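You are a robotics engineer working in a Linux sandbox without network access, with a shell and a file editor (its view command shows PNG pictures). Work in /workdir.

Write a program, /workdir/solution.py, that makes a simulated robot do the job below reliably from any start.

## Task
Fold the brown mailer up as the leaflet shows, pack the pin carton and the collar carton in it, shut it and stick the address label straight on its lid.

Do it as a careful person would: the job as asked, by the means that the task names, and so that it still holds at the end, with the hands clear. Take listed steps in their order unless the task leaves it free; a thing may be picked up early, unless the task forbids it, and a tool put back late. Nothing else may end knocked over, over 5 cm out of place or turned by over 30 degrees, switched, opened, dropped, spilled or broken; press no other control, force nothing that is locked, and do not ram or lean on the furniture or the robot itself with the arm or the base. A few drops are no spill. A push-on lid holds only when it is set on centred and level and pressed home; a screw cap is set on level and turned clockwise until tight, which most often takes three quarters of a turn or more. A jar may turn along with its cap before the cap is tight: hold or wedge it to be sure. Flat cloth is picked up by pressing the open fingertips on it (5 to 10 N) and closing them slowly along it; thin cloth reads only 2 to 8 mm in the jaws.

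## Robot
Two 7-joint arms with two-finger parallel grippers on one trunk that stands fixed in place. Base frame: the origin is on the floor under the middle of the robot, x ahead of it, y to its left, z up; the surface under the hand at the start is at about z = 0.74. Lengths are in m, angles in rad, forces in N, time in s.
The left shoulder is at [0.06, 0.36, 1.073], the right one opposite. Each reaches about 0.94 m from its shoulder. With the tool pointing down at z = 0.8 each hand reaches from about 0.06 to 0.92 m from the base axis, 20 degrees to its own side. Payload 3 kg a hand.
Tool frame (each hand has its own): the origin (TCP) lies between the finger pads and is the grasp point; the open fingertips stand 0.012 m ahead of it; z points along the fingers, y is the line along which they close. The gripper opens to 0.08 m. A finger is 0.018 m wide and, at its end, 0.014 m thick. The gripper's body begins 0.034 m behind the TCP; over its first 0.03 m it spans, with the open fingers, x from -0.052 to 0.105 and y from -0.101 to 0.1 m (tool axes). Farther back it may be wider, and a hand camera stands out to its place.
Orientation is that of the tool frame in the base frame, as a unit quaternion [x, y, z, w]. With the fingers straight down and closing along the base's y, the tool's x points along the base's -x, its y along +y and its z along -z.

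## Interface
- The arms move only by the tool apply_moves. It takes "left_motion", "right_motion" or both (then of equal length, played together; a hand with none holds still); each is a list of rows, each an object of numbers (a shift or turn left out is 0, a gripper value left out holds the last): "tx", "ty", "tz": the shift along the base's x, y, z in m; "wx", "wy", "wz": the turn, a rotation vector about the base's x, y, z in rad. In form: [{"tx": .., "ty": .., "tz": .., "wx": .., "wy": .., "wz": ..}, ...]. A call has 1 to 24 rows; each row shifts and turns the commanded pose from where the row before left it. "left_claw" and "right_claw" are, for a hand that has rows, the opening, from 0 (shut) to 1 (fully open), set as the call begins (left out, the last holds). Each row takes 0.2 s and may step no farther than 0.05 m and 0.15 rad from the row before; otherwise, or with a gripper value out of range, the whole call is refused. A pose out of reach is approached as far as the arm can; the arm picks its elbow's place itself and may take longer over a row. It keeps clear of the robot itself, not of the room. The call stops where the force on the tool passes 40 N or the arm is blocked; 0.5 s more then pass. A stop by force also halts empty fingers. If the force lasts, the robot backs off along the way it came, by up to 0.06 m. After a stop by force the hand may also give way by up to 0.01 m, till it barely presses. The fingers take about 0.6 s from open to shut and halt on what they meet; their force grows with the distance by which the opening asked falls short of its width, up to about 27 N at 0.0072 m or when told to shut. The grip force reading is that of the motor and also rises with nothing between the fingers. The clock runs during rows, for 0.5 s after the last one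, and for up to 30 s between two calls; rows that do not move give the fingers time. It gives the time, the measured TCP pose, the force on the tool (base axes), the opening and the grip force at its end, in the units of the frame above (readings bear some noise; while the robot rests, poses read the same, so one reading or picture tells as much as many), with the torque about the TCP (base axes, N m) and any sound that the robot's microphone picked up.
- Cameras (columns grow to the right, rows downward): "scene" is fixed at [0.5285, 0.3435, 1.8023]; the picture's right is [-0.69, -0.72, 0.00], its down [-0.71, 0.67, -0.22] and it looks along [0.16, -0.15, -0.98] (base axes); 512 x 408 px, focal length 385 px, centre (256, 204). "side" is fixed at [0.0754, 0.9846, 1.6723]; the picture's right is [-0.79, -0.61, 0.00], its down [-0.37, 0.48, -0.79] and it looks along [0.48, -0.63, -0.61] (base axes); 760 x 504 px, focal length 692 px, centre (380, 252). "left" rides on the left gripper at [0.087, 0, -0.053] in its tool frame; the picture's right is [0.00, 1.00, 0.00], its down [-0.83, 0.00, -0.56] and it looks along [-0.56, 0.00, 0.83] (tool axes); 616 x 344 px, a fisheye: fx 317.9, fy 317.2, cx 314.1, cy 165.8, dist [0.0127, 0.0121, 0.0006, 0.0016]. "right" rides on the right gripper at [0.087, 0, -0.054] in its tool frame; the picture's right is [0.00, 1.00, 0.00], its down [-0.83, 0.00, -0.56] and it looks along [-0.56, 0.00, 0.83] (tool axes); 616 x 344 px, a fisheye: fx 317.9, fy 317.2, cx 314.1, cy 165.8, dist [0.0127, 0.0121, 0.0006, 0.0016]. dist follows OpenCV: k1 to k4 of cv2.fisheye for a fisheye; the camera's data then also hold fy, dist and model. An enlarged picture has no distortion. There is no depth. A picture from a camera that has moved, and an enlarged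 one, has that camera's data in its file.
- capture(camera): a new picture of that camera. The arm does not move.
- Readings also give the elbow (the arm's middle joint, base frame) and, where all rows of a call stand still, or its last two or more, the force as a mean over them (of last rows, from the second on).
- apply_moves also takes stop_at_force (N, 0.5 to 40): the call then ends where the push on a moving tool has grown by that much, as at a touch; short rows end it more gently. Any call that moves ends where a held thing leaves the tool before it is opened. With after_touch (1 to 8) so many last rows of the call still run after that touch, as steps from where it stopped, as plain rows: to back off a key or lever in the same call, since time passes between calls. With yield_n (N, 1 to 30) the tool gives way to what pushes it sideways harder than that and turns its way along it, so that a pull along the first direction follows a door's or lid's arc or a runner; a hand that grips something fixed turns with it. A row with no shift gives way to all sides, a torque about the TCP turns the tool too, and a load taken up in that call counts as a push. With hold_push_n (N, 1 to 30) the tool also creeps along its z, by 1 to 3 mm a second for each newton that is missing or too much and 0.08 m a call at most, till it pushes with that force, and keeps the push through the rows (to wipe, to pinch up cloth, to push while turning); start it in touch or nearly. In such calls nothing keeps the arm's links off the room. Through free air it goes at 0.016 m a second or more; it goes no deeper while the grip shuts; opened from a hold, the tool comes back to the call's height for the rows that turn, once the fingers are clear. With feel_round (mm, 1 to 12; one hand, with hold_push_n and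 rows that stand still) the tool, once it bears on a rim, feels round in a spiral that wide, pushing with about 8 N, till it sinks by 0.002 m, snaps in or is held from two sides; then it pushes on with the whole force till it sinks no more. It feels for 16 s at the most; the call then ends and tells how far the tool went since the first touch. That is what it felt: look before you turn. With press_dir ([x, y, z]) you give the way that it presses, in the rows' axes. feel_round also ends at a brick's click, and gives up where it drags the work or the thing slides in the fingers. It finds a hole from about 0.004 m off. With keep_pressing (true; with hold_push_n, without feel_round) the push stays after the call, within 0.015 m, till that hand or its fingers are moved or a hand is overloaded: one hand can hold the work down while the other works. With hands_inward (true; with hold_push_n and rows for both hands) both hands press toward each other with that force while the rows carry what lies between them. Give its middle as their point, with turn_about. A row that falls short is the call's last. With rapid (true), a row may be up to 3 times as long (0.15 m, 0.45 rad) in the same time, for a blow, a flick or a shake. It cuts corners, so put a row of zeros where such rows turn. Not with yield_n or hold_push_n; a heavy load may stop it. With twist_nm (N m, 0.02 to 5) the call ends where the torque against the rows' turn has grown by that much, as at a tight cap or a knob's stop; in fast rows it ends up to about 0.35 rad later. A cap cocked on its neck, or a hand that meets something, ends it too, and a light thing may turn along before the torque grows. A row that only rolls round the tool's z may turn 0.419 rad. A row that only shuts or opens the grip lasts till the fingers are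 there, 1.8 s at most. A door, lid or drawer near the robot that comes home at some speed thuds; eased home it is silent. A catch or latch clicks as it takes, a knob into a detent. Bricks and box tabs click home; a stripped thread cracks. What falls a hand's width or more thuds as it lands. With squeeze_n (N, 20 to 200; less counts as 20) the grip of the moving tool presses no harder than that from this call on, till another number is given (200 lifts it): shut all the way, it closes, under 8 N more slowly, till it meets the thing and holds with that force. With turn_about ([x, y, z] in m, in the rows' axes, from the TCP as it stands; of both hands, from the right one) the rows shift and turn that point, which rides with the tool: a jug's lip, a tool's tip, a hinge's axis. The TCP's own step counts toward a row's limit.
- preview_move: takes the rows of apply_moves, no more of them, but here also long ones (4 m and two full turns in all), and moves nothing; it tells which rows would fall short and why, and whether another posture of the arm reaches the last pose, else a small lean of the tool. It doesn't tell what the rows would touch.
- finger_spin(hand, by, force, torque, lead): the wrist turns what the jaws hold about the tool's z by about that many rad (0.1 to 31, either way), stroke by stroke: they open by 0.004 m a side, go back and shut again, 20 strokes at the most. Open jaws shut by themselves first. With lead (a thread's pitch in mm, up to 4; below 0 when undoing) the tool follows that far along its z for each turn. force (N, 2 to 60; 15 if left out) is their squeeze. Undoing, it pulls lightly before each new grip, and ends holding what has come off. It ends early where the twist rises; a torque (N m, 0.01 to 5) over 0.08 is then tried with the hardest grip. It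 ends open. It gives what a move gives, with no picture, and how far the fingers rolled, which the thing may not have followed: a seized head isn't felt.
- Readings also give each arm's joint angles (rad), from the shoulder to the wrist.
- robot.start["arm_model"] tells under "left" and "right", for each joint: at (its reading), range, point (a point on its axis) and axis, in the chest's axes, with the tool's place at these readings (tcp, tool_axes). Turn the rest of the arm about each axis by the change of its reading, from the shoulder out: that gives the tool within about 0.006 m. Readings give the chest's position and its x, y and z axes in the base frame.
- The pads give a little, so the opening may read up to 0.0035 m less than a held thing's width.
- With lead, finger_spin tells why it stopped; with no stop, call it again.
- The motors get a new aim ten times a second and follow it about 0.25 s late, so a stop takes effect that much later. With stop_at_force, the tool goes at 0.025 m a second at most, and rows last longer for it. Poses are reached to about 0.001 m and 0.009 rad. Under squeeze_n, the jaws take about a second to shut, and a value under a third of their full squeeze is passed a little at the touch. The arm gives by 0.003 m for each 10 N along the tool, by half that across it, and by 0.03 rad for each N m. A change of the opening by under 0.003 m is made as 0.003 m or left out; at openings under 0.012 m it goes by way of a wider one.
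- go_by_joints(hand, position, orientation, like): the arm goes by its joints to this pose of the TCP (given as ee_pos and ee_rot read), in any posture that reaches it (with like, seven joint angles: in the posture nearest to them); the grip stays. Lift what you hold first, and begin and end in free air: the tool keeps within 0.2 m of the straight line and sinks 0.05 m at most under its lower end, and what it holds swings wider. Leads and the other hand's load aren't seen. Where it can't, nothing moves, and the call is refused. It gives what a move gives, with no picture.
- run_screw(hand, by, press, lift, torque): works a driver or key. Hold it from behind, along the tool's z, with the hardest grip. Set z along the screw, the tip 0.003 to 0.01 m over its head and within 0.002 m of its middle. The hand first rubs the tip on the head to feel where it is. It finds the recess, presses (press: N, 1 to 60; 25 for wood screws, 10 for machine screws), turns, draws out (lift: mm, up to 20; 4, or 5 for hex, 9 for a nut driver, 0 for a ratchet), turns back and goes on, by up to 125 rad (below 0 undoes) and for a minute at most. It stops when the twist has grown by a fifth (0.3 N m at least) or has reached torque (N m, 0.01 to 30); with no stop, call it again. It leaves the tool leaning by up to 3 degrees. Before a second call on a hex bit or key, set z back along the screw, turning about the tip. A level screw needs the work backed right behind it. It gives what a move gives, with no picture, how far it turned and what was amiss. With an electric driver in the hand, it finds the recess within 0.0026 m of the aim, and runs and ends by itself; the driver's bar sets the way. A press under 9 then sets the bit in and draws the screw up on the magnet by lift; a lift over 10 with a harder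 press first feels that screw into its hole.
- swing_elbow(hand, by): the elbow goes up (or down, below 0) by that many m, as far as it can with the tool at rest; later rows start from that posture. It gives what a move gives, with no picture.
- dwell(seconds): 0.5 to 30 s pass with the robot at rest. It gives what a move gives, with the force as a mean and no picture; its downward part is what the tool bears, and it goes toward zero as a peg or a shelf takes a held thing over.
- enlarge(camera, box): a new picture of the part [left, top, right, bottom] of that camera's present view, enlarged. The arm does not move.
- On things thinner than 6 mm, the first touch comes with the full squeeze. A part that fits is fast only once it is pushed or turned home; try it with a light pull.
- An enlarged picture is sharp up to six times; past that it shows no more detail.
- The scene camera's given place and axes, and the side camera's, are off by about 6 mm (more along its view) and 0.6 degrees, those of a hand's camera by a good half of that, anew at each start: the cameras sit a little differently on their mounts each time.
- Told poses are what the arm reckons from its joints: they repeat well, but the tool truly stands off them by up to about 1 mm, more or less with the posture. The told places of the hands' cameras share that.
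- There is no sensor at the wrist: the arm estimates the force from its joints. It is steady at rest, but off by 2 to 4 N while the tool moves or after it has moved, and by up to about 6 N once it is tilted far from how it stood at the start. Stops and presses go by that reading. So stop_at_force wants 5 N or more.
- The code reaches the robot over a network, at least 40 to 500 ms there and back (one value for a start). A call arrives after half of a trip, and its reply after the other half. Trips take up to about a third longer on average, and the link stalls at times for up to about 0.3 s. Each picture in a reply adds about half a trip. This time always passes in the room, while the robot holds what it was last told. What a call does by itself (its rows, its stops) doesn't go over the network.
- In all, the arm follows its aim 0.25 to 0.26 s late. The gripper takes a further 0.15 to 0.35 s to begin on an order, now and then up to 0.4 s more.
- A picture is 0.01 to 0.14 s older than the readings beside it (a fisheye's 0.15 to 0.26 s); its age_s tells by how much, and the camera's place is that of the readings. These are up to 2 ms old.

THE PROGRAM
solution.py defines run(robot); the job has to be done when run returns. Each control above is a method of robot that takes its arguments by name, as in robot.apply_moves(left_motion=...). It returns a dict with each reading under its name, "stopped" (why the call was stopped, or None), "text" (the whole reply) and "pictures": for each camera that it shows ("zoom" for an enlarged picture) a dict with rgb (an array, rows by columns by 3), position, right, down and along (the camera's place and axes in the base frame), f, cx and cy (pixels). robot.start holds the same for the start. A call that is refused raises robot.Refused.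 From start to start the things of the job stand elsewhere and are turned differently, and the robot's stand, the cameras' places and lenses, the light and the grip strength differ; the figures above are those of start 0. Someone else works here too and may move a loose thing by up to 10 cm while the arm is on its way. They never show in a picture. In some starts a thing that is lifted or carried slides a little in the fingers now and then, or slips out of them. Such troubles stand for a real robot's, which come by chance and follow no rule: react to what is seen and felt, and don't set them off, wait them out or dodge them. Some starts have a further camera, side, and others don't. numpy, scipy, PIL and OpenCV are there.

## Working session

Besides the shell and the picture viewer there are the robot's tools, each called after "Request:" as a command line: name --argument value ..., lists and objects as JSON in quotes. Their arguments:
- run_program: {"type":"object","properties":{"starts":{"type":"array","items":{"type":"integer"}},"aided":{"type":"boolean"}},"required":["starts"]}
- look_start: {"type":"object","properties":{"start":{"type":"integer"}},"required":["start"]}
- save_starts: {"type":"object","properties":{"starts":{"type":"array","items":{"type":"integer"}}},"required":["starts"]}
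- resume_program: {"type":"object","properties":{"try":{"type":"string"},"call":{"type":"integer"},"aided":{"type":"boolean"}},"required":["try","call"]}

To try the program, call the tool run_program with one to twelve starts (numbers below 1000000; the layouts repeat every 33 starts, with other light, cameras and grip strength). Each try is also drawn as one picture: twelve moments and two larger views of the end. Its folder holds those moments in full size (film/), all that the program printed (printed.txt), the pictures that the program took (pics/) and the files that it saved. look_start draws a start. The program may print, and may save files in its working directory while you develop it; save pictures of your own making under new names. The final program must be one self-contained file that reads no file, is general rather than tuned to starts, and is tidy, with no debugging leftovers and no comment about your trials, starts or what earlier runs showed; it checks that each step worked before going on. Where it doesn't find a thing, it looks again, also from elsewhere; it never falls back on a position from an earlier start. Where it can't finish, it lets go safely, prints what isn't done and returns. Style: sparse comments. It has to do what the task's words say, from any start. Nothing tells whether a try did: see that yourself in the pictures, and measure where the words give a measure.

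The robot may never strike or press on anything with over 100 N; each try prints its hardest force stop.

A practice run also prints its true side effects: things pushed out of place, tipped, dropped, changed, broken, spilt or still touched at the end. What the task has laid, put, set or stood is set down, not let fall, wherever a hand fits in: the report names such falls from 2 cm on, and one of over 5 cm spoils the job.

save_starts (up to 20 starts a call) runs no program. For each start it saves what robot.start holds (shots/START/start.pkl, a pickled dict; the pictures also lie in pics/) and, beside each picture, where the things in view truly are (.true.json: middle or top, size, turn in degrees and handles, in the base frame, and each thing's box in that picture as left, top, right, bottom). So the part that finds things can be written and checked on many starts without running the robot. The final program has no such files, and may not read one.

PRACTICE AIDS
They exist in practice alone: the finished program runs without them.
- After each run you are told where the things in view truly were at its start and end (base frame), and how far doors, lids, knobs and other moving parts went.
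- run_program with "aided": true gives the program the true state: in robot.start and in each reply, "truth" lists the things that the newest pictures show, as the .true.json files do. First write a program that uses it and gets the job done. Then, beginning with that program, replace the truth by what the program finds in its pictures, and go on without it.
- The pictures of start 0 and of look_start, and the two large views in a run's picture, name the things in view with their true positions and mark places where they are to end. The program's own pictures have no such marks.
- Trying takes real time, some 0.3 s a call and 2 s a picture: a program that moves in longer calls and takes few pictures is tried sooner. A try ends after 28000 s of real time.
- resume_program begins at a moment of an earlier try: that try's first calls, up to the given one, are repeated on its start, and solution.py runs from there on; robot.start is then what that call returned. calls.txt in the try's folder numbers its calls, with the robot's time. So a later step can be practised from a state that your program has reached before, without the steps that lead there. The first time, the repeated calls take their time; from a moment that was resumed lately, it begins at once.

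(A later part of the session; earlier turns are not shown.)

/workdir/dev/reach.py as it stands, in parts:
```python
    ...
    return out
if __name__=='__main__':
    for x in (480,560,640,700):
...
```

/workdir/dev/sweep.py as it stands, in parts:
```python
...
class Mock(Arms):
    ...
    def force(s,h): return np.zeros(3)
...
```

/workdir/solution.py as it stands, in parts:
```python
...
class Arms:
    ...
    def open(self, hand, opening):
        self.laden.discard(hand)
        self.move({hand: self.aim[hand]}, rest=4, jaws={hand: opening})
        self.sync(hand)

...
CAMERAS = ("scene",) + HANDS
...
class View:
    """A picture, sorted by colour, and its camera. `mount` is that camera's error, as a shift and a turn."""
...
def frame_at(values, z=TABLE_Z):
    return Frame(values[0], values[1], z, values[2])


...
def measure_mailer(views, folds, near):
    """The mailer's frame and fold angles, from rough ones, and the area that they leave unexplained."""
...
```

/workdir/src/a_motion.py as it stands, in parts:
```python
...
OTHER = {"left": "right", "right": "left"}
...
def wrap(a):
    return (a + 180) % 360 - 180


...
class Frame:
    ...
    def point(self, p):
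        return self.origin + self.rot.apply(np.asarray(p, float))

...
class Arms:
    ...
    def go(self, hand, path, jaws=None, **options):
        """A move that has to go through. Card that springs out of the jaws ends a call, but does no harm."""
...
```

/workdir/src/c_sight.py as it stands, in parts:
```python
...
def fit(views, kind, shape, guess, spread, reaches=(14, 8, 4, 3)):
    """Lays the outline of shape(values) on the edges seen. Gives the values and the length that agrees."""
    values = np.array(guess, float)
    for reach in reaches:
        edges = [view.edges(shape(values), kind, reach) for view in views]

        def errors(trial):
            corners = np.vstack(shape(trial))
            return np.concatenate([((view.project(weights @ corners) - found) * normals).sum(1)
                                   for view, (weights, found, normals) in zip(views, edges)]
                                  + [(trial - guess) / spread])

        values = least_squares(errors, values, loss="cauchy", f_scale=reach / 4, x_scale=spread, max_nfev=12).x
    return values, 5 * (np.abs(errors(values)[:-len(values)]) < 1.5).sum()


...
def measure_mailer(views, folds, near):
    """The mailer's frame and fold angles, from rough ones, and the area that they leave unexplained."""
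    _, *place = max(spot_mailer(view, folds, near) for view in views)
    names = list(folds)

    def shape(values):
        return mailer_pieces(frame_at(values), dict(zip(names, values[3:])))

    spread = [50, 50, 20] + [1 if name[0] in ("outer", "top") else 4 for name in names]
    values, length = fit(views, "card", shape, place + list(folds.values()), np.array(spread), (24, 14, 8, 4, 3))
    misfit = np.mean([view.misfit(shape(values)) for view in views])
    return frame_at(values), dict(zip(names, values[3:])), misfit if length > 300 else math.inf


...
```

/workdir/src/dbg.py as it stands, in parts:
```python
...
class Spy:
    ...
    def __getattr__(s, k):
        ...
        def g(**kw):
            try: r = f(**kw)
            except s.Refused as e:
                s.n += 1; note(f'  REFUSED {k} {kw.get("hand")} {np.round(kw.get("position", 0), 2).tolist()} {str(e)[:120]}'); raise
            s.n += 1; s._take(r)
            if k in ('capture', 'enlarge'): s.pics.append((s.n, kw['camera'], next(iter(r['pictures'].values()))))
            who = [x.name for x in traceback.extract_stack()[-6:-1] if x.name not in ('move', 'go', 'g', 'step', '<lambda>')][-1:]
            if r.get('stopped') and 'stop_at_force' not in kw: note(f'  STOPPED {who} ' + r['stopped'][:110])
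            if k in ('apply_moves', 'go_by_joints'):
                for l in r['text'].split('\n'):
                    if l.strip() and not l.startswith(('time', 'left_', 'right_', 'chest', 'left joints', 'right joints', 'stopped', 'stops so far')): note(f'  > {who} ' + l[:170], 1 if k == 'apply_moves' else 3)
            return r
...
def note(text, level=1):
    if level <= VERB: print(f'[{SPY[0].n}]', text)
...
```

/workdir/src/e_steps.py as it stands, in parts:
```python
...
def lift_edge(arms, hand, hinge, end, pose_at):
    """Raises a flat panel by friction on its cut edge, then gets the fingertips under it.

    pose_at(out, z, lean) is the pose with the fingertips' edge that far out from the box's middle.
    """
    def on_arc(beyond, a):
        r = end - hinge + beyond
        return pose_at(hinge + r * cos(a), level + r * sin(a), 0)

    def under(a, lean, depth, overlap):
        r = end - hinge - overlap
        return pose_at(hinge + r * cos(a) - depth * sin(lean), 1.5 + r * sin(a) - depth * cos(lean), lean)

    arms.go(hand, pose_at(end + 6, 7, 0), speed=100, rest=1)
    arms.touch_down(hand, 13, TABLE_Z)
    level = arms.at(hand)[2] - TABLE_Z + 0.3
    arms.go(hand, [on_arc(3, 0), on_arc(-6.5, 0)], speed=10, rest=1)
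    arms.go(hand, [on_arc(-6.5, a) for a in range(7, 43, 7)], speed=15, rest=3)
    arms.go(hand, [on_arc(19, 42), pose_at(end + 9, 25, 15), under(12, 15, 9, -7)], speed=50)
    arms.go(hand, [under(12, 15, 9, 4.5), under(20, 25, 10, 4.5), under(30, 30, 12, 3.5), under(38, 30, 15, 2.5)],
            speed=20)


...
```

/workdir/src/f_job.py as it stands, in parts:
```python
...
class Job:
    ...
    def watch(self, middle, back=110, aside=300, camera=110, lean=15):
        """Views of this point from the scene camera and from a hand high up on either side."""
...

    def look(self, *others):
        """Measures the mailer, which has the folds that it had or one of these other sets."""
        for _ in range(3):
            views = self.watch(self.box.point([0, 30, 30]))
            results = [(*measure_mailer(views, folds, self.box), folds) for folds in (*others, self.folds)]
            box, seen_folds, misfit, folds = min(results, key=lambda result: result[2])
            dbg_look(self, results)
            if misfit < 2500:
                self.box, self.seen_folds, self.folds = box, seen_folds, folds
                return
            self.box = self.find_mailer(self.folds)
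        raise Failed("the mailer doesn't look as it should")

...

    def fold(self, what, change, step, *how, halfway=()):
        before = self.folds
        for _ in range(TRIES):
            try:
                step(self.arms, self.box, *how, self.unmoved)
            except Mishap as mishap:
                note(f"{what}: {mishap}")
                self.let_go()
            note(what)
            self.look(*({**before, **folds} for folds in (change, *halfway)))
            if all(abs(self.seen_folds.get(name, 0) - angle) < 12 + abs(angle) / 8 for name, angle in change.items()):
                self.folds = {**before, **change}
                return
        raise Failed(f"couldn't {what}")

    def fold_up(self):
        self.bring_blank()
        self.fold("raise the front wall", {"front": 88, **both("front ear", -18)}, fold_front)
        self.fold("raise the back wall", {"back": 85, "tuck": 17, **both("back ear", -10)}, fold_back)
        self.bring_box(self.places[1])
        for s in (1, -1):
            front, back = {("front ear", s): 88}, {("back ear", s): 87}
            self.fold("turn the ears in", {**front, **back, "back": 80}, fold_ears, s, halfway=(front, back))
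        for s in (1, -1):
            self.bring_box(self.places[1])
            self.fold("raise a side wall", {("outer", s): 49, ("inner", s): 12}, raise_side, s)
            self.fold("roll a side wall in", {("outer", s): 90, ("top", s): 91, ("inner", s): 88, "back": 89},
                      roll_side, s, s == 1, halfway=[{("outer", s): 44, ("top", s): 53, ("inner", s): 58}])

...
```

```bash
cd /workdir; ls; ls dev; cat dev/logs.sh dev/build.sh dev/mkres.py; ls -d tries/* 2>/dev/null | tail -8; nproc
```

```text
__pycache__
dev
old
pics
runs
shots
solution.py
src
start0
a.png
b.png
build.sh
clear.py
col.py
e1.py
e2.py
e3.py
e4.py
e5.py
e6.py
e7.py
e8.py
geom.py
kin.py
last.sh
lay.py
lib0.py
logs.sh
maps.py
mkres.py
p1.py
p2.py
p3.py
p4.py
reach.py
reach.txt
rect.py
sheet.py
sheet0.png
sheet1.png
sheet2.png
show.sh
sweep.py
t1.py
table.py
tile.py
x.py
# usage: logs.sh runnumber [pattern to drop]
for d in /workdir/runs/$1_*; do echo "== $d"; grep -v '^[ .]*$' $d/printed.txt | grep -Ev "${2:-zzzz}" | cut -c1-${3:-200}; done
cd /workdir; cat src/a_motion.py src/b_model.py src/c_sight.py src/d_plan.py src/e_steps.py src/f_job.py src/dbg.py $1 > solution.py; python3 -m py_compile solution.py; python3 -m pyflakes solution.py 2>/dev/null | head
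# usage: mkres.py try call 'code'  -> dev/x.py that restores the job state as of the last look before that call
import sys,pickle,numpy as np,base64,zlib
t,call,code=sys.argv[1],int(sys.argv[2]),sys.argv[3]
S=pickle.load(open(f'/workdir/runs/{t}/survey.pkl','rb')); L=[l for l in pickle.load(open(f'/workdir/runs/{t}/looks.pkl','rb')) if l['n']<=call+1]
S['table']['room']=S['table']['room'].astype(np.int16)
if L: S['look']={k:L[-1][k] for k in ('states','near','result') if k in L[-1]}
blob=base64.b64encode(zlib.compress(pickle.dumps(S))).decode()
open('/workdir/dev/x.py','w').write(f'''
def run(robot):
    import base64, zlib
    S = pickle.loads(zlib.decompress(base64.b64decode("{blob}")))
    job = Job(dbg_wrap(robot)); A = job.arms
    job.eyes.mounts[:] = S['mounts']; job.table = Table.__new__(Table); job.table.__dict__ = S['table']
    job.places = [frame_at(p) for p in S['places']]; job.cartons = {{n: frame_at(p) for n, p in S['cartons'].items()}}; job.box = frame_at(S['box'])
    if 'look' in S:
        r = S['look'].get('result') or (S['look']['near'], S['look']['states'][0], S['look']['states'][0])
        job.box, job.seen_folds, job.folds = frame_at(r[0]), r[1], r[2]
    dbg_survey(job)
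    try:
'''+''.join('        '+l+'\n' for l in code.split('\n'))+'''    except (Failed, Mishap) as e: print('FAILED', e)
    dbg_end(job)
''')
2
```

```bash
cd /workdir; ls -d runs/04[7-9]*; for d in runs/049_*; do echo "== $d"; grep -E 'look t|STOPPED|\] (raise|turn|roll|fold|shut)|Stopped' $d/printed.txt | cut -c1-190; done
```

```text
runs/047_start8
runs/048_start8
runs/049_start1
runs/049_start17
runs/049_start30
runs/049_start9
== runs/049_start1
[33]   STOPPED ['fetch_carton'] stopped in row 5 (left hand): the held thing left the tool; the commanded pose is now the measured one
[86]   look t=139 at [501. -34. 119.] err [0.7 0.6 0. ] misfit [6] 
[112]   look t=189 at [491. -43.  62.] err [0.  1.1 0. ] misfit [15] 
[140]   look t=247 at [477.  56.  -1.] err [0.3 0.4 0.1] misfit [41] 
[163] raise the front wall
[171]   look t=309 at [478.  57.  -1.] err [0.3 0.4 0.2] misfit [12, 9099] fw=89 lfe=-26 rfe=-26
[198] raise the back wall
[206]   look t=391 at [473.  42.  -2.] err [ 0.4  0.6 -0.2] misfit [39991, 19] fw=88 lfe=-25 rfe=-25
[233] raise the back wall
[241]   look t=475 at [473.  40.  -3.] err [0.  0.7 0.1] misfit [0, 42386] bw=84 fw=88 lbe=-10 lfe=-25 rbe=-10 rfe=-25 tf=18
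[258]   look t=510 at [545.  61. -90.] err [-0.4  0.3  0.5] misfit [46] bw=78 fw=89 lbe=-10 lfe=-25 rbe=-10 rfe=-25 tf=18
[290] turn the ears in
[298]   look t=603 at [544.  62. -90.] err [-0.1  0.6  0.5] misfit [24, 1065, 24, 1070] bw=76 fw=89 lbe=-10 lfe=-25 rbe=85 rfe=87 tf=18
[330] turn the ears in
[338]   look t=700 at [543.  61. -89.] err [-0.3  0.4 -0.4] misfit [25, 1180, 3008, 3008] bw=74 fw=89 lbe=-10 lfe=-25 rbe=85 rfe=90 tf=18
[370] turn the ears in
[378]   look t=800 at [542.  62. -89.] err [-0.5  0.5 -0.1] misfit [156, 1128, 156, 1232] bw=75 fw=89 lbe=86 lfe=87 rbe=85 rfe=90 tf=18
[410] turn the ears in
[418]   look t=897 at [540.  62. -88.] err [0.  0.6 0.6] misfit [142, 1249, 137, 142] bw=74 fw=89 lbe=87 lfe=88 rbe=85 rfe=90 tf=18
[450] turn the ears in
[458]   look t=994 at [538.  62. -88.] err [-0.5 -0.1  0. ] misfit [151, 1262, 151, 151] bw=74 fw=89 lbe=87 lfe=88 rbe=85 rfe=90 tf=18
[490] turn the ears in
[498]   look t=1091 at [537.  62. -88.] err [0.5 0.2 0.3] misfit [140, 1260, 140, 140] bw=74 fw=89 lbe=87 lfe=90 rbe=85 rfe=90 tf=18
Stopped: couldn't turn the ears in. Not done: fold the mailer up, pack the cartons, shut the mailer, stick the label on.
== runs/049_start17
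[63]   look t=104 at [763.  17.  79.] err [0.6 0.4 0.3] misfit [10] 
[91]   look t=163 at [670.  67.   5.] err [ 1.4 -0.   0.6] misfit [34] 
[114] raise the front wall
[122]   look t=224 at [672.  68.   5.] err [ 1.8  0.6 -0. ] misfit [18, 8057] fw=86 lfe=-13 rfe=-13
[149] raise the back wall
[157]   look t=309 at [672.  67.   4.] err [1.4 1.  0.1] misfit [0, 46170] bw=84 fw=86 lbe=-9 lfe=-13 rbe=-9 rfe=-13 tf=18
[174]   look t=347 at [586.   3. -90.] err [ 0.6 -0.2  0.4] misfit [0] bw=78 fw=86 lbe=-9 lfe=-13 rbe=-9 rfe=-13 tf=18
[206] turn the ears in
[214]   look t=441 at [586.   3. -89.] err [ 0.8 -0.5  0.6] misfit [0, 860, 0, 865] bw=75 fw=86 lbe=-9 lfe=-13 rbe=85 rfe=87 tf=18
[246] turn the ears in
[254]   look t=542 at [586.   4. -89.] err [0.7 0.1 0.8] misfit [0, 886, 0, 0] bw=73 fw=86 lbe=-9 lfe=-13 rbe=85 rfe=89 tf=17
[286] turn the ears in
[294]   look t=645 at [585.   4. -89.] err [0.4 0.4 0.8] misfit [0, 562, 0, 0] bw=70 fw=86 lbe=-9 lfe=-12 rbe=77 rfe=90 tf=17
[326] turn the ears in
[334]   look t=748 at [585.   5. -89.] err [0.6 0.7 0.4] misfit [0, 632, 0, 1050] bw=75 fw=86 lbe=87 lfe=87 rbe=77 rfe=90 tf=17
[366] turn the ears in
[374]   look t=844 at [584.   5. -88.] err [ 0.5 -0.1  0.7] misfit [0, 513, 0, 0] bw=74 fw=86 lbe=87 lfe=89 rbe=77 rfe=90 tf=17
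[406] turn the ears in
[414]   look t=941 at [584.   5. -88.] err [1.1 0.1 0.2] misfit [0, 1075, 0, 0] bw=74 fw=86 lbe=87 lfe=89 rbe=77 rfe=90 tf=17
[446] turn the ears in
[454]   look t=1040 at [584.   5. -87.] err [1.  0.4 0.7] misfit [0, 1078, 0, 0] bw=74 fw=86 lbe=87 lfe=90 rbe=77 rfe=90 tf=17
Stopped: couldn't turn the ears in. Not done: fold the mailer up, pack the cartons, shut the mailer, stick the label on.
== runs/049_start30
[62]   look t=102 at [640. 178. 124.] err [ 0.6 -0.2  0.2] misfit [26] 
[93]   look t=170 at [617. 145.  30.] err [ 0.4 -0.4 -0.2] misfit [36] 
[119]   look t=219 at [631. 214.   3.] err [ 0.6 -0.5  0.2] misfit [42] 
[142] raise the front wall
[150]   look t=281 at [632. 216.   3.] err [ 0.1 -0.2  0.4] misfit [21, 9288] fw=86 lfe=-13 rfe=-13
[177] raise the back wall
[185]   look t=364 at [632. 215.   3.] err [ 0.3 -0.2 -0.2] misfit [33, 42879] bw=84 fw=86 lbe=-9 lfe=-13 rbe=-9 rfe=-13 tf=18
[202]   look t=401 at [530. 230. -90.] err [-0.4  0.5 -0. ] misfit [0] bw=77 fw=86 lbe=-9 lfe=-13 rbe=-9 rfe=-13 tf=17
[234] turn the ears in
[242]   look t=493 at [528. 230. -90.] err [-0.6  0.1 -0.1] misfit [0, 704, 181, 887] bw=74 fw=86 lbe=-9 lfe=-12 rbe=85 rfe=87 tf=17
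[274] turn the ears in
[282]   look t=594 at [528. 230. -90.] err [-0.3  0.3 -0.2] misfit [0, 793, 245, 1038] bw=75 fw=86 lbe=86 lfe=87 rbe=85 rfe=87 tf=17
[302] raise a side wall
[310]   look t=668 at [527. 231. -90.] err [-0.1  0.4 -0.1] misfit [0, 7560] bw=75 fw=86 lbe=86 lfe=87 rbe=85 rfe=87 riw=13 row=48 tf=17
[334]   STOPPED ['seat_tab'] stopped in row 2 (right hand): the held thing left the tool; the commanded pose is now the measured one
[341] roll a side wall in
[349]   look t=748 at [527. 231. -89.] err [-0.1  0.3 -0.4] misfit [911, 3613, 11441] bw=88 fw=88 lbe=85 lfe=87 rbe=89 rfe=89 riw=88 row=90 rwt=92 tf=17
[354] roll a side wall in: the mailer has moved
[356] roll a side wall in
[363]   look t=783 at [527. 231. -90.] err [ 0.5  0.2 -0.6] misfit [0, 4437, 0] bw=88 fw=88 lbe=85 lfe=87 rbe=89 rfe=89 riw=88 row=90 rwt=92 tf=17
[393]   STOPPED ['seat_tab'] stopped in row 2 (right hand): the force on the tool passed its limit at 40 N (the readings are from after the
[393] roll a side wall in: the right hand was stopped
[397] roll a side wall in
[405]   look t=866 at [530. 232. -89.] err [-0.1 -0.1 -0.6] misfit [0, 3762, 0] bw=89 fw=90 lbe=85 lfe=87 rbe=89 rfe=89 riw=86 row=90 rwt=94 tf=17
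[449] roll a side wall in
[457]   look t=967 at [532. 233. -87.] err [-0.5  0.1 -0.2] misfit [0, 3743, 0] bw=89 fw=90 lbe=85 lfe=86 rbe=89 rfe=90 riw=85 row=90 rwt=94 tf=17
Stopped: couldn't roll a side wall in. Not done: fold the mailer up, pack the cartons, shut the mailer, stick the label on.
== runs/049_start9
[62]   STOPPED ['fetch_carton'] stopped in row 9 (left hand): the held thing left the tool; the commanded pose is now the measured one
[86]   look t=185 at [631. 128.  94.] err [0.9 0.1 0.3] misfit [8] 
[110]   look t=235 at [636. 127.  92.] err [ 0.6 -0.4  0.3] misfit [11] 
[140]   look t=314 at [623.  87.   1.] err [ 1.3 -0.6 -0.1] misfit [36] 
[163] raise the front wall
[171]   look t=392 at [625.  88.   1.] err [ 0.9 -1.2  0. ] misfit [0, 9602] fw=87 lfe=-16 rfe=-16
[198] raise the back wall
[206]   look t=491 at [626.  87.   0.] err [ 1.5 -0.4  0.2] misfit [0, 40717] bw=86 fw=87 lbe=-11 lfe=-16 rbe=-11 rfe=-16 tf=19
[223]   look t=535 at [530. 141. -90.] err [ 0.   0.1 -0.1] misfit [0] bw=79 fw=87 lbe=-11 lfe=-16 rbe=-11 rfe=-16 tf=19
[255] turn the ears in
[263]   look t=646 at [530. 141. -90.] err [ 0.8 -0.8 -0.2] misfit [0, 989, 0, 990] bw=77 fw=88 lbe=-11 lfe=-16 rbe=86 rfe=88 tf=19
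[295] turn the ears in
[303]   look t=759 at [529. 141. -90.] err [ 0.2 -0.  -0.4] misfit [0, 1041, 0, 0] bw=75 fw=88 lbe=-11 lfe=-16 rbe=86 rfe=89 tf=19
[335] turn the ears in
[343]   look t=881 at [529. 141. -90.] err [ 0.9 -0.8  0.5] misfit [0, 1043, 0, 0] bw=75 fw=88 lbe=-11 lfe=-16 rbe=86 rfe=90 tf=19
[375] turn the ears in
[383]   look t=995 at [529. 141. -91.] err [ 0.7 -0.   0.5] misfit [0, 640, 0, 0] bw=74 fw=88 lbe=-11 lfe=-16 rbe=86 rfe=90 tf=18
Stopped: couldn't turn the ears in. Not done: fold the mailer up, pack the cartons, shut the mailer, stick the label on.
```

```bash
cd /workdir; cat > dev/rl.py <<'EOF'
# replay looks offline: rl.py run [n...]
import sys,pickle,numpy as np
sys.path.insert(0,'/workdir')
import solution as S
from solution import *
S.note=lambda *a,**k:None
def ab(n): return (''.join(w[0] for w in n[0].split())+('R' if n[1]>0 else 'L')) if isinstance(n,tuple) else n
def fmt(f): return ' '.join(f'{ab(k)}={v:.0f}' for k,v in f.items())
def load(run): return pickle.load(open(f'/workdir/runs/{run}/looks.pkl','rb'))
def views(l): return [View(p, l['mounts'][CAMERAS.index(c)]) for n,c,p in l['pics']]
if __name__=='__main__':
    for l in load(sys.argv[1]):
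        if len(sys.argv)>2 and str(l['n']) not in sys.argv[2:]: continue
        V=views(l); print(l['n'])
        for st in l['states']:
            b,f,m=measure_mailer(V,st,frame_at(l['near']))
            print('   ',round(m),fmt(f))
EOF
python3 dev/rl.py 049_start1 298 378 418; python3 dev/rl.py 049_start30 242 282 310 349 363
```

```text
298
    24 front=84 feR=87 feL=-23 back=76 tuck=20 beR=87 beL=-10
    1065 front=83 feR=87 feL=-22 back=76 tuck=20 beR=-17 beL=-10
    24 front=89 feR=-2 feL=-25 back=76 tuck=20 beR=87 beL=-10
    1070 front=89 feR=-1 feL=-25 back=76 tuck=20 beR=-18 beL=-10
378
    156 front=81 feR=18 feL=16 back=74 tuck=21 beR=85 beL=86
    1128 front=81 feR=180 feL=18 back=74 tuck=21 beR=86 beL=-10
    156 front=81 feR=88 feL=-1 back=74 tuck=21 beR=85 beL=86
    1232 front=81 feR=88 feL=-1 back=74 tuck=21 beR=86 beL=-25
418
    142 front=82 feR=88 feL=-7 back=74 tuck=16 beR=86 beL=88
    1249 front=82 feR=88 feL=19 back=74 tuck=16 beR=86 beL=-28
    137 front=82 feR=88 feL=-1 back=74 tuck=16 beR=86 beL=88
    142 front=82 feR=88 feL=-7 back=74 tuck=16 beR=86 beL=88
242
    0 front=82 feR=90 feL=-11 back=74 tuck=19 beR=88 beL=-9
    704 front=83 feR=90 feL=-11 back=74 tuck=19 beR=-16 beL=-8
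    181 front=87 feR=-1 feL=-13 back=74 tuck=19 beR=89 beL=-9
    887 front=87 feR=-1 feL=-13 back=74 tuck=19 beR=-16 beL=-9
282
    0 front=80 feR=88 feL=96 back=75 tuck=19 beR=90 beL=88
    793 front=80 feR=88 feL=95 back=75 tuck=19 beR=90 beL=-26
    245 front=80 feR=88 feL=-0 back=75 tuck=19 beR=89 beL=88
    1038 front=80 feR=88 feL=-0 back=75 tuck=19 beR=91 beL=-26
310
    0 front=83 feR=89 feL=90 back=74 tuck=19 beR=90 beL=87 oR=48 iR=15
    7560 front=83 feR=89 feL=91 back=74 tuck=19 beR=87 beL=87
349
    911 front=88 feR=86 feL=90 back=88 tuck=17 beR=87 beL=89 oR=89 iR=152 tR=65
    3613 front=89 feR=77 feL=89 back=79 tuck=42 beR=86 beL=91 oR=48 iR=-79 tR=183
    11441 front=89 feR=78 feL=87 back=80 tuck=269 beR=73 beL=90 oR=49 iR=12
363
    0 front=88 feR=83 feL=88 back=88 tuck=17 beR=81 beL=88 oR=89 iR=122 tR=67
    4437 front=92 feR=63 feL=88 back=80 tuck=41 beR=289 beL=90 oR=48 iR=54 tR=53
    0 front=88 feR=83 feL=88 back=88 tuck=17 beR=81 beL=88 oR=89 iR=122 tR=67
```

```bash
cd /workdir; python3 - <<'EOF'
import re
p='src/c_sight.py'; s=open(p).read()
s=s.replace('''        values = least_squares(errors, values, loss="cauchy", f_scale=reach / 4, x_scale=spread, max_nfev=12).x''','''        values = least_squares(errors, values, bounds=(guess - 3.5 * spread, guess + 3.5 * spread), loss="cauchy",
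                               f_scale=reach / 4, x_scale=spread, max_nfev=12).x''')
s=s.replace('''[1 if name[0] in ("outer", "top") else 4 for name in names]''','''[1 if name[0] in ("outer", "top") else 3 for name in names]''')
open(p,'w').write(s)
EOF
bash dev/build.sh; cat > dev/rl2.py <<'EOF'
import sys; sys.path.insert(0,'/workdir/dev')
from rl import *
import time
for run in sys.argv[1:]:
    print(run)
    for l in load(run):
        V=views(l); t=time.time()
        R=[measure_mailer(V,st,frame_at(l['near'])) for st in l['states']]
        T=l['truth']['brown mailer']; b=R[0][0] if R[0][2]<min(r[2] for r in R)+60 else min(R,key=lambda r:r[2])[0]
        print(l['n'],[round(min(r[2],99999)) for r in R],np.r_[b.origin[:2]-1000*np.array(T['centre'][:2]),wrap(b.yaw-T['yaw'])].round(1),f'{time.time()-t:.0f}s',fmt(R[0][1]))
EOF
(python3 dev/rl2.py 049_start1 049_start17 > /tmp/a.txt & python3 dev/rl2.py 049_start30 047_start8 > /tmp/b.txt; wait); cat /tmp/a.txt /tmp/b.txt | cut -c1-170
```

```text
049_start1
86 [6] [0.7 0.6 0. ] 2s 
112 [15] [0.  1.1 0. ] 2s 
140 [41] [0.3 0.4 0.1] 1s 
171 [12, 9099] [0.3 0.3 0.2] 4s front=89 feR=-26 feL=-25
206 [40076, 19] [ 0.3  0.6 -0.2] 4s front=88 feR=-25 feL=-25 back=77 tuck=17 beR=-20 beL=-10
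241 [0, 42402] [0.  0.7 0.1] 3s front=88 feR=-25 feL=-25 back=85 tuck=21 beR=-10 beL=-11
258 [46] [-0.4  0.3  0.5] 2s front=89 feR=-25 feL=-25 back=78 tuck=20 beR=-11 beL=-11
298 [24, 1067, 24, 1062] [-0.1  0.6  0.5] 8s front=83 feR=88 feL=-23 back=76 tuck=20 beR=87 beL=-10
338 [25, 1067, 25, 25] [-0.3  0.4 -0.4] 8s front=84 feR=88 feL=-23 back=74 tuck=17 beR=86 beL=-10
378 [156, 1128, 156, 1128] [-0.5  0.5 -0.1] 9s front=81 feR=88 feL=78 back=74 tuck=21 beR=85 beL=86
418 [137, 1142, 137, 137] [0.  0.6 0.5] 10s front=82 feR=88 feL=78 back=73 tuck=16 beR=86 beL=88
458 [151, 1134, 148, 148] [-0.5 -0.1  0. ] 12s front=82 feR=88 feL=78 back=74 tuck=19 beR=86 beL=87
498 [140, 1157, 140, 140] [0.5 0.2 0.3] 11s front=82 feR=88 feL=78 back=73 tuck=16 beR=86 beL=87
049_start17
63 [10] [0.6 0.4 0.3] 2s 
91 [34] [ 1.4 -0.   0.6] 2s 
122 [18, 8057] [ 1.9  0.6 -0. ] 4s front=86 feR=-13 feL=-12
157 [0, 46187] [1.4 1.  0.1] 5s front=85 feR=-13 feL=-13 back=84 tuck=20 beR=-9 beL=-9
174 [0] [ 0.6 -0.2  0.4] 2s front=85 feR=-12 feL=-12 back=79 tuck=19 beR=-10 beL=-11
214 [0, 848, 0, 848] [ 0.8 -0.6  0.7] 10s front=85 feR=78 feL=-12 back=75 tuck=18 beR=90 beL=-10
254 [0, 782, 0, 0] [0.7 0.1 0.8] 10s front=85 feR=78 feL=-12 back=74 tuck=18 beR=90 beL=-10
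294 [0, 679, 43, 0] [0.4 0.3 0.8] 11s front=85 feR=78 feL=-11 back=71 tuck=18 beR=80 beL=-10
334 [0, 990, 0, 709] [0.5 0.7 0.4] 8s front=85 feR=78 feL=78 back=75 tuck=17 beR=85 beL=89
374 [0, 716, 0, 0] [ 0.5 -0.1  0.7] 8s front=85 feR=87 feL=78 back=74 tuck=17 beR=84 beL=90
414 [0, 867, 0, 0] [1.1 0.1 0.2] 8s front=86 feR=87 feL=78 back=74 tuck=17 beR=85 beL=88
454 [0, 853, 0, 0] [0.9 0.4 0.7] 8s front=86 feR=78 feL=78 back=74 tuck=17 beR=84 beL=89
049_start30
62 [26] [ 0.6 -0.2  0.2] 2s 
93 [36] [ 0.4 -0.4 -0.2] 2s 
119 [42] [ 0.6 -0.5  0.2] 2s 
150 [21, 9288] [ 0.1 -0.2  0.4] 3s front=86 feR=-13 feL=-12
185 [33, 42883] [ 0.2 -0.2 -0.2] 3s front=85 feR=-13 feL=-12 back=85 tuck=19 beR=-9 beL=-10
202 [0] [-0.4  0.5 -0. ] 2s front=86 feR=-13 feL=-13 back=77 tuck=20 beR=-10 beL=-9
242 [0, 704, 187, 872] [-0.6  0.1 -0.1] 7s front=82 feR=90 feL=-11 back=74 tuck=19 beR=88 beL=-8
282 [0, 700, 375, 1070] [-0.3  0.3 -0.2] 8s front=80 feR=88 feL=96 back=75 tuck=19 beR=89 beL=88
310 [0, 7554] [-0.1  0.3 -0.1] 4s front=83 feR=88 feL=90 back=74 tuck=19 beR=88 beL=87 oR=48 iR=15
349 [0, 5695, 3925] [-0.1 -0.1 -0.4] 8s front=88 feR=84 feL=88 back=88 tuck=17 beR=82 beL=88 oR=89 iR=88 tR=88
363 [0, 5514, 0] [ 0.5  0.2 -0.5] 8s front=88 feR=83 feL=88 back=88 tuck=17 beR=81 beL=88 oR=89 iR=89 tR=88
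405 [0, 5798, 0] [-0.1 -0.1 -0.6] 10s front=91 feR=84 feL=89 back=89 tuck=17 beR=83 beL=87 oR=89 iR=89 tR=88
457 [0, 5985, 0] [-0.5  0.  -0.3] 10s front=91 feR=84 feL=88 back=89 tuck=17 beR=84 beL=87 oR=89 iR=89 tR=88
047_start8
68 [38] [-1.2 -0.2  0.1] 2s 
93 [32] [-0.7  0.1  0.2] 2s 
124 [12, 8717] [-0.8 -0.3  0.3] 4s front=89 feR=-24 feL=-23
159 [0, 45056] [-0.6 -0.6 -0.4] 5s front=87 feR=-24 feL=-23 back=86 tuck=21 beR=-12 beL=-12
176 [0] [-1.1 -0.3  0.1] 3s front=89 feR=-23 feL=-23 back=81 tuck=19 beR=-12 beL=-12
216 [0, 936] [-1.1 -0.7 -0.1] 5s front=84 feR=88 feL=-20 back=78 tuck=18 beR=89 beL=-11
256 [0, 975] [-1.4 -0.2  0. ] 5s front=79 feR=78 feL=78 back=77 tuck=19 beR=88 beL=88
284 [3028, 7703] [-1.6 -0.3  0.2] 5s front=79 feR=88 feL=88 back=77 tuck=19 beR=87 beL=88 oR=92 iR=4
321 [0, 1315] [-1.5  0.1 -0.2] 5s front=90 feR=80 feL=88 back=89 tuck=19 beR=82 beL=88 oR=89 iR=87 tR=93
349 [3416, 7918] [-1.9 -1.2  0.5] 5s front=83 feR=85 feL=88 back=88 tuck=20 beR=82 beL=83 oR=90 iR=87 tR=90 oL=92 iL=12
381 [0, 1315] [-1.6  0.2 -0.3] 8s front=89 feR=79 feL=82 back=89 tuck=19 beR=82 beL=83 oR=89 iR=87 tR=93 oL=89 iL=87 tL=93
431 [0] [-1.4  0.2 -0.3] 2s front=90 feR=80 feL=80 back=89 tuck=19 beR=81 beL=83 oR=89 iR=87 tR=90 oL=89 iL=87 tL=93
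```

```bash
cd /workdir; ls runs/049_start1 runs/049_start1/film | head -40; sed -n 172,200p runs/049_start1/calls.txt | cut -c1-220; grep -n -i 'force\|stopped' runs/049_start1/calls.txt | grep -i 'limit\|40' | head
```

```text
runs/049_start1:
calls.txt
film
film.png
looks.pkl
pics
printed.txt
room.png
solution.py
survey.pkl

runs/049_start1/film:
00_0s.png
01_34s.png
02_65s.png
03_116s.png
04_173s.png
05_261s.png
06_383s.png
07_474s.png
08_589s.png
09_767s.png
10_956s.png
11_1102s.png
172 316.9 s go_by_joints
173 318.7 s apply_moves
174 318.8 s enlarge
175 319.0 s capture
176 320.7 s apply_moves
177 322.2 s apply_moves
178 322.3 s enlarge
179 322.4 s capture
180 324.9 s apply_moves
181 327.2 s go_by_joints
182 329.1 s apply_moves
183 330.9 s apply_moves
184 332.5 s apply_moves
185 334.7 s apply_moves
186 339.5 s apply_moves
187 341.9 s apply_moves
188 344.3 s apply_moves
189 349.7 s apply_moves
190 353.3 s dwell
191 358.7 s apply_moves
192 362.9 s apply_moves
193 366.4 s apply_moves
194 368.0 s apply_moves
195 372.6 s dwell
196 376.6 s apply_moves
197 379.1 s apply_moves
198 380.7 s apply_moves
199 382.5 s apply_moves
200 385.8 s go_by_joints
```

```bash
cd /workdir; for s in 1 9; do echo == $s; grep -v '^[ .]*$' runs/049_start$s/printed.txt | grep -v 'look t' | cut -c1-200 | head -40; done
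```

```text
== 1
[25] survey t=33 blank [501. -34. 119.] err [0.6 0.6 0. ] cartons [([-0.4,  0.8,  0.1]), ([ 0.6,  1.7, -0.7])] edge 302.0 places [([480.,  60.]), ([545.,  60.])] room 61 19
[33]   STOPPED ['fetch_carton'] stopped in row 5 (left hand): the held thing left the tool; the commanded pose is now the measured one
[33] set the collar carton aside: the left hand was stopped
[163] raise the front wall
[198] raise the back wall
[233] raise the back wall
[290] turn the ears in
[330] turn the ears in
[370] turn the ears in
[383]    unmoved [  0. 462.]
[410] turn the ears in
[423]    unmoved [  0. 405.]
[450] turn the ears in
[463]    unmoved [  0. 442.]
[490] turn the ears in
Stopped: couldn't turn the ears in. Not done: fold the mailer up, pack the cartons, shut the mailer, stick the label on.
[499] end address label [ 430. -116.   75.] yaw 2.0 tilt 0
[499] end pin carton [-500.   98.   10.] yaw -92.0 tilt 0
[499] end collar carton [-504.  -36.    9.] yaw 88.0 tilt 0
[499] bw=74 fw=89 lbe=87 lfe=90 rbe=85 rfe=90 tf=18
[499] end t=1091
== 9
[26] survey t=44 blank [631. 128.  94.] err [ 1.  -0.   0.3] cartons [([ 0.4, -2.5, -0.4]), ([ 0.5,  0.2, -0.1])] edge 452.0 places [([630.,  90.]), ([530., 140.])] room 24 18
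[48] set the pin carton aside: the fingers missed the pin carton
[62]   STOPPED ['fetch_carton'] stopped in row 9 (left hand): the held thing left the tool; the commanded pose is now the measured one
[62] set the pin carton aside: the left hand was stopped
[163] raise the front wall
[198] raise the back wall
[255] turn the ears in
[295] turn the ears in
[335] turn the ears in
[375] turn the ears in
Stopped: couldn't turn the ears in. Not done: fold the mailer up, pack the cartons, shut the mailer, stick the label on.
[384] end address label [384.  47.  75.] yaw 12.0 tilt 0
[384] end pin carton [-456.  126.   10.] yaw -89.0 tilt 0
[384] end collar carton [-454.   -9.    9.] yaw -89.0 tilt 0
[384] bw=74 fw=88 lbe=-11 lfe=-16 rbe=86 rfe=90 tf=18
[384] end t=995
```

```bash
cd /workdir; python3 - <<'EOF'
p='src/f_job.py'; s=open(p).read()
s=s.replace('''    def look(self, *others):
        """Measures the mailer, which has the folds that it had or one of these other sets."""
        for _ in range(3):
            views = self.watch(self.box.point([0, 30, 30]))
            results = [(*measure_mailer(views, folds, self.box), folds) for folds in (*others, self.folds)]
            box, seen_folds, misfit, folds = min(results, key=lambda result: result[2])
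''','''    def look(self, *others, back=110):
        """Measures the mailer, which has one of these sets of folds, most likely the first, or those that it had."""
        states = (*others, self.folds)
        for _ in range(3):
            views = self.watch(self.box.point([0, 30, 30]), back)
            results = [(*measure_mailer(views, folds, self.box), folds) for folds in states]
            box, seen_folds, misfit, folds = min(results, key=lambda r: r[2] + 60 * (r[3] != states[0]))
''')
s=s.replace('''    def fold(self, what, change, step, *how, halfway=()):
        before = self.folds
''','''    def fold(self, what, change, step, *how, halfway=(), back=110):
        states = [{**self.folds, **folds} for folds in (change, *halfway)]
''')
s=s.replace('''            self.look(*({**before, **folds} for folds in (change, *halfway)))
            if all(abs(self.seen_folds.get(name, 0) - angle) < 12 + abs(angle) / 8 for name, angle in change.items()):
                self.folds = {**before, **change}
                return
''','''            self.look(*states, back=back)
            if self.folds == states[0]:
                return
''')
s=s.replace('''{"back": 85, "tuck": 17,''','''{"back": 81, "tuck": 18,''')
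s=s.replace('''{**front, **back, "back": 80}, fold_ears, s, halfway=(front, back))''','''{**front, **back, "back": 76}, fold_ears, s, halfway=(front, back), back=0)''')
open(p,'w').write(s)
p='src/e_steps.py'; s=open(p).read()
s=s.replace('''    arms.go(hand, [on_arc(3, 0), on_arc(-6.5, 0)], speed=10, rest=1)
    arms.go(hand, [on_arc(-6.5, a) for a in range(7, 43, 7)], speed=15, rest=3)
''','''    arms.go(hand, [on_arc(3, 0), on_arc(-6.5, 0)], speed=10, rest=1)
    dbg_force(arms, hand)
    arms.go(hand, [on_arc(-6.5, a) for a in range(7, 43, 7)], speed=15, rest=3)
    dbg_force(arms, hand, f"edge {level:.1f}")
''')
open(p,'w').write(s)
p='src/dbg.py'; s=open(p).read()
s+='''FORCES = []
def dbg_force(A, hand, tag=None):
    FORCES.append(' '.join(str(A.force(h).round().astype(int)) for h in (hand, OTHER[hand])))
    if tag: note(f'  {tag} ' + ' | '.join(FORCES)); FORCES.clear()
'''
s=s.replace('''            if r.get('stopped') and 'stop_at_force' not in kw:''','''            if r.get('stopped') and ('stop_at_force' not in kw or '40 N' in r['stopped']):''')
open(p,'w').write(s)
EOF
bash dev/build.sh
```

```text
(no output)
```

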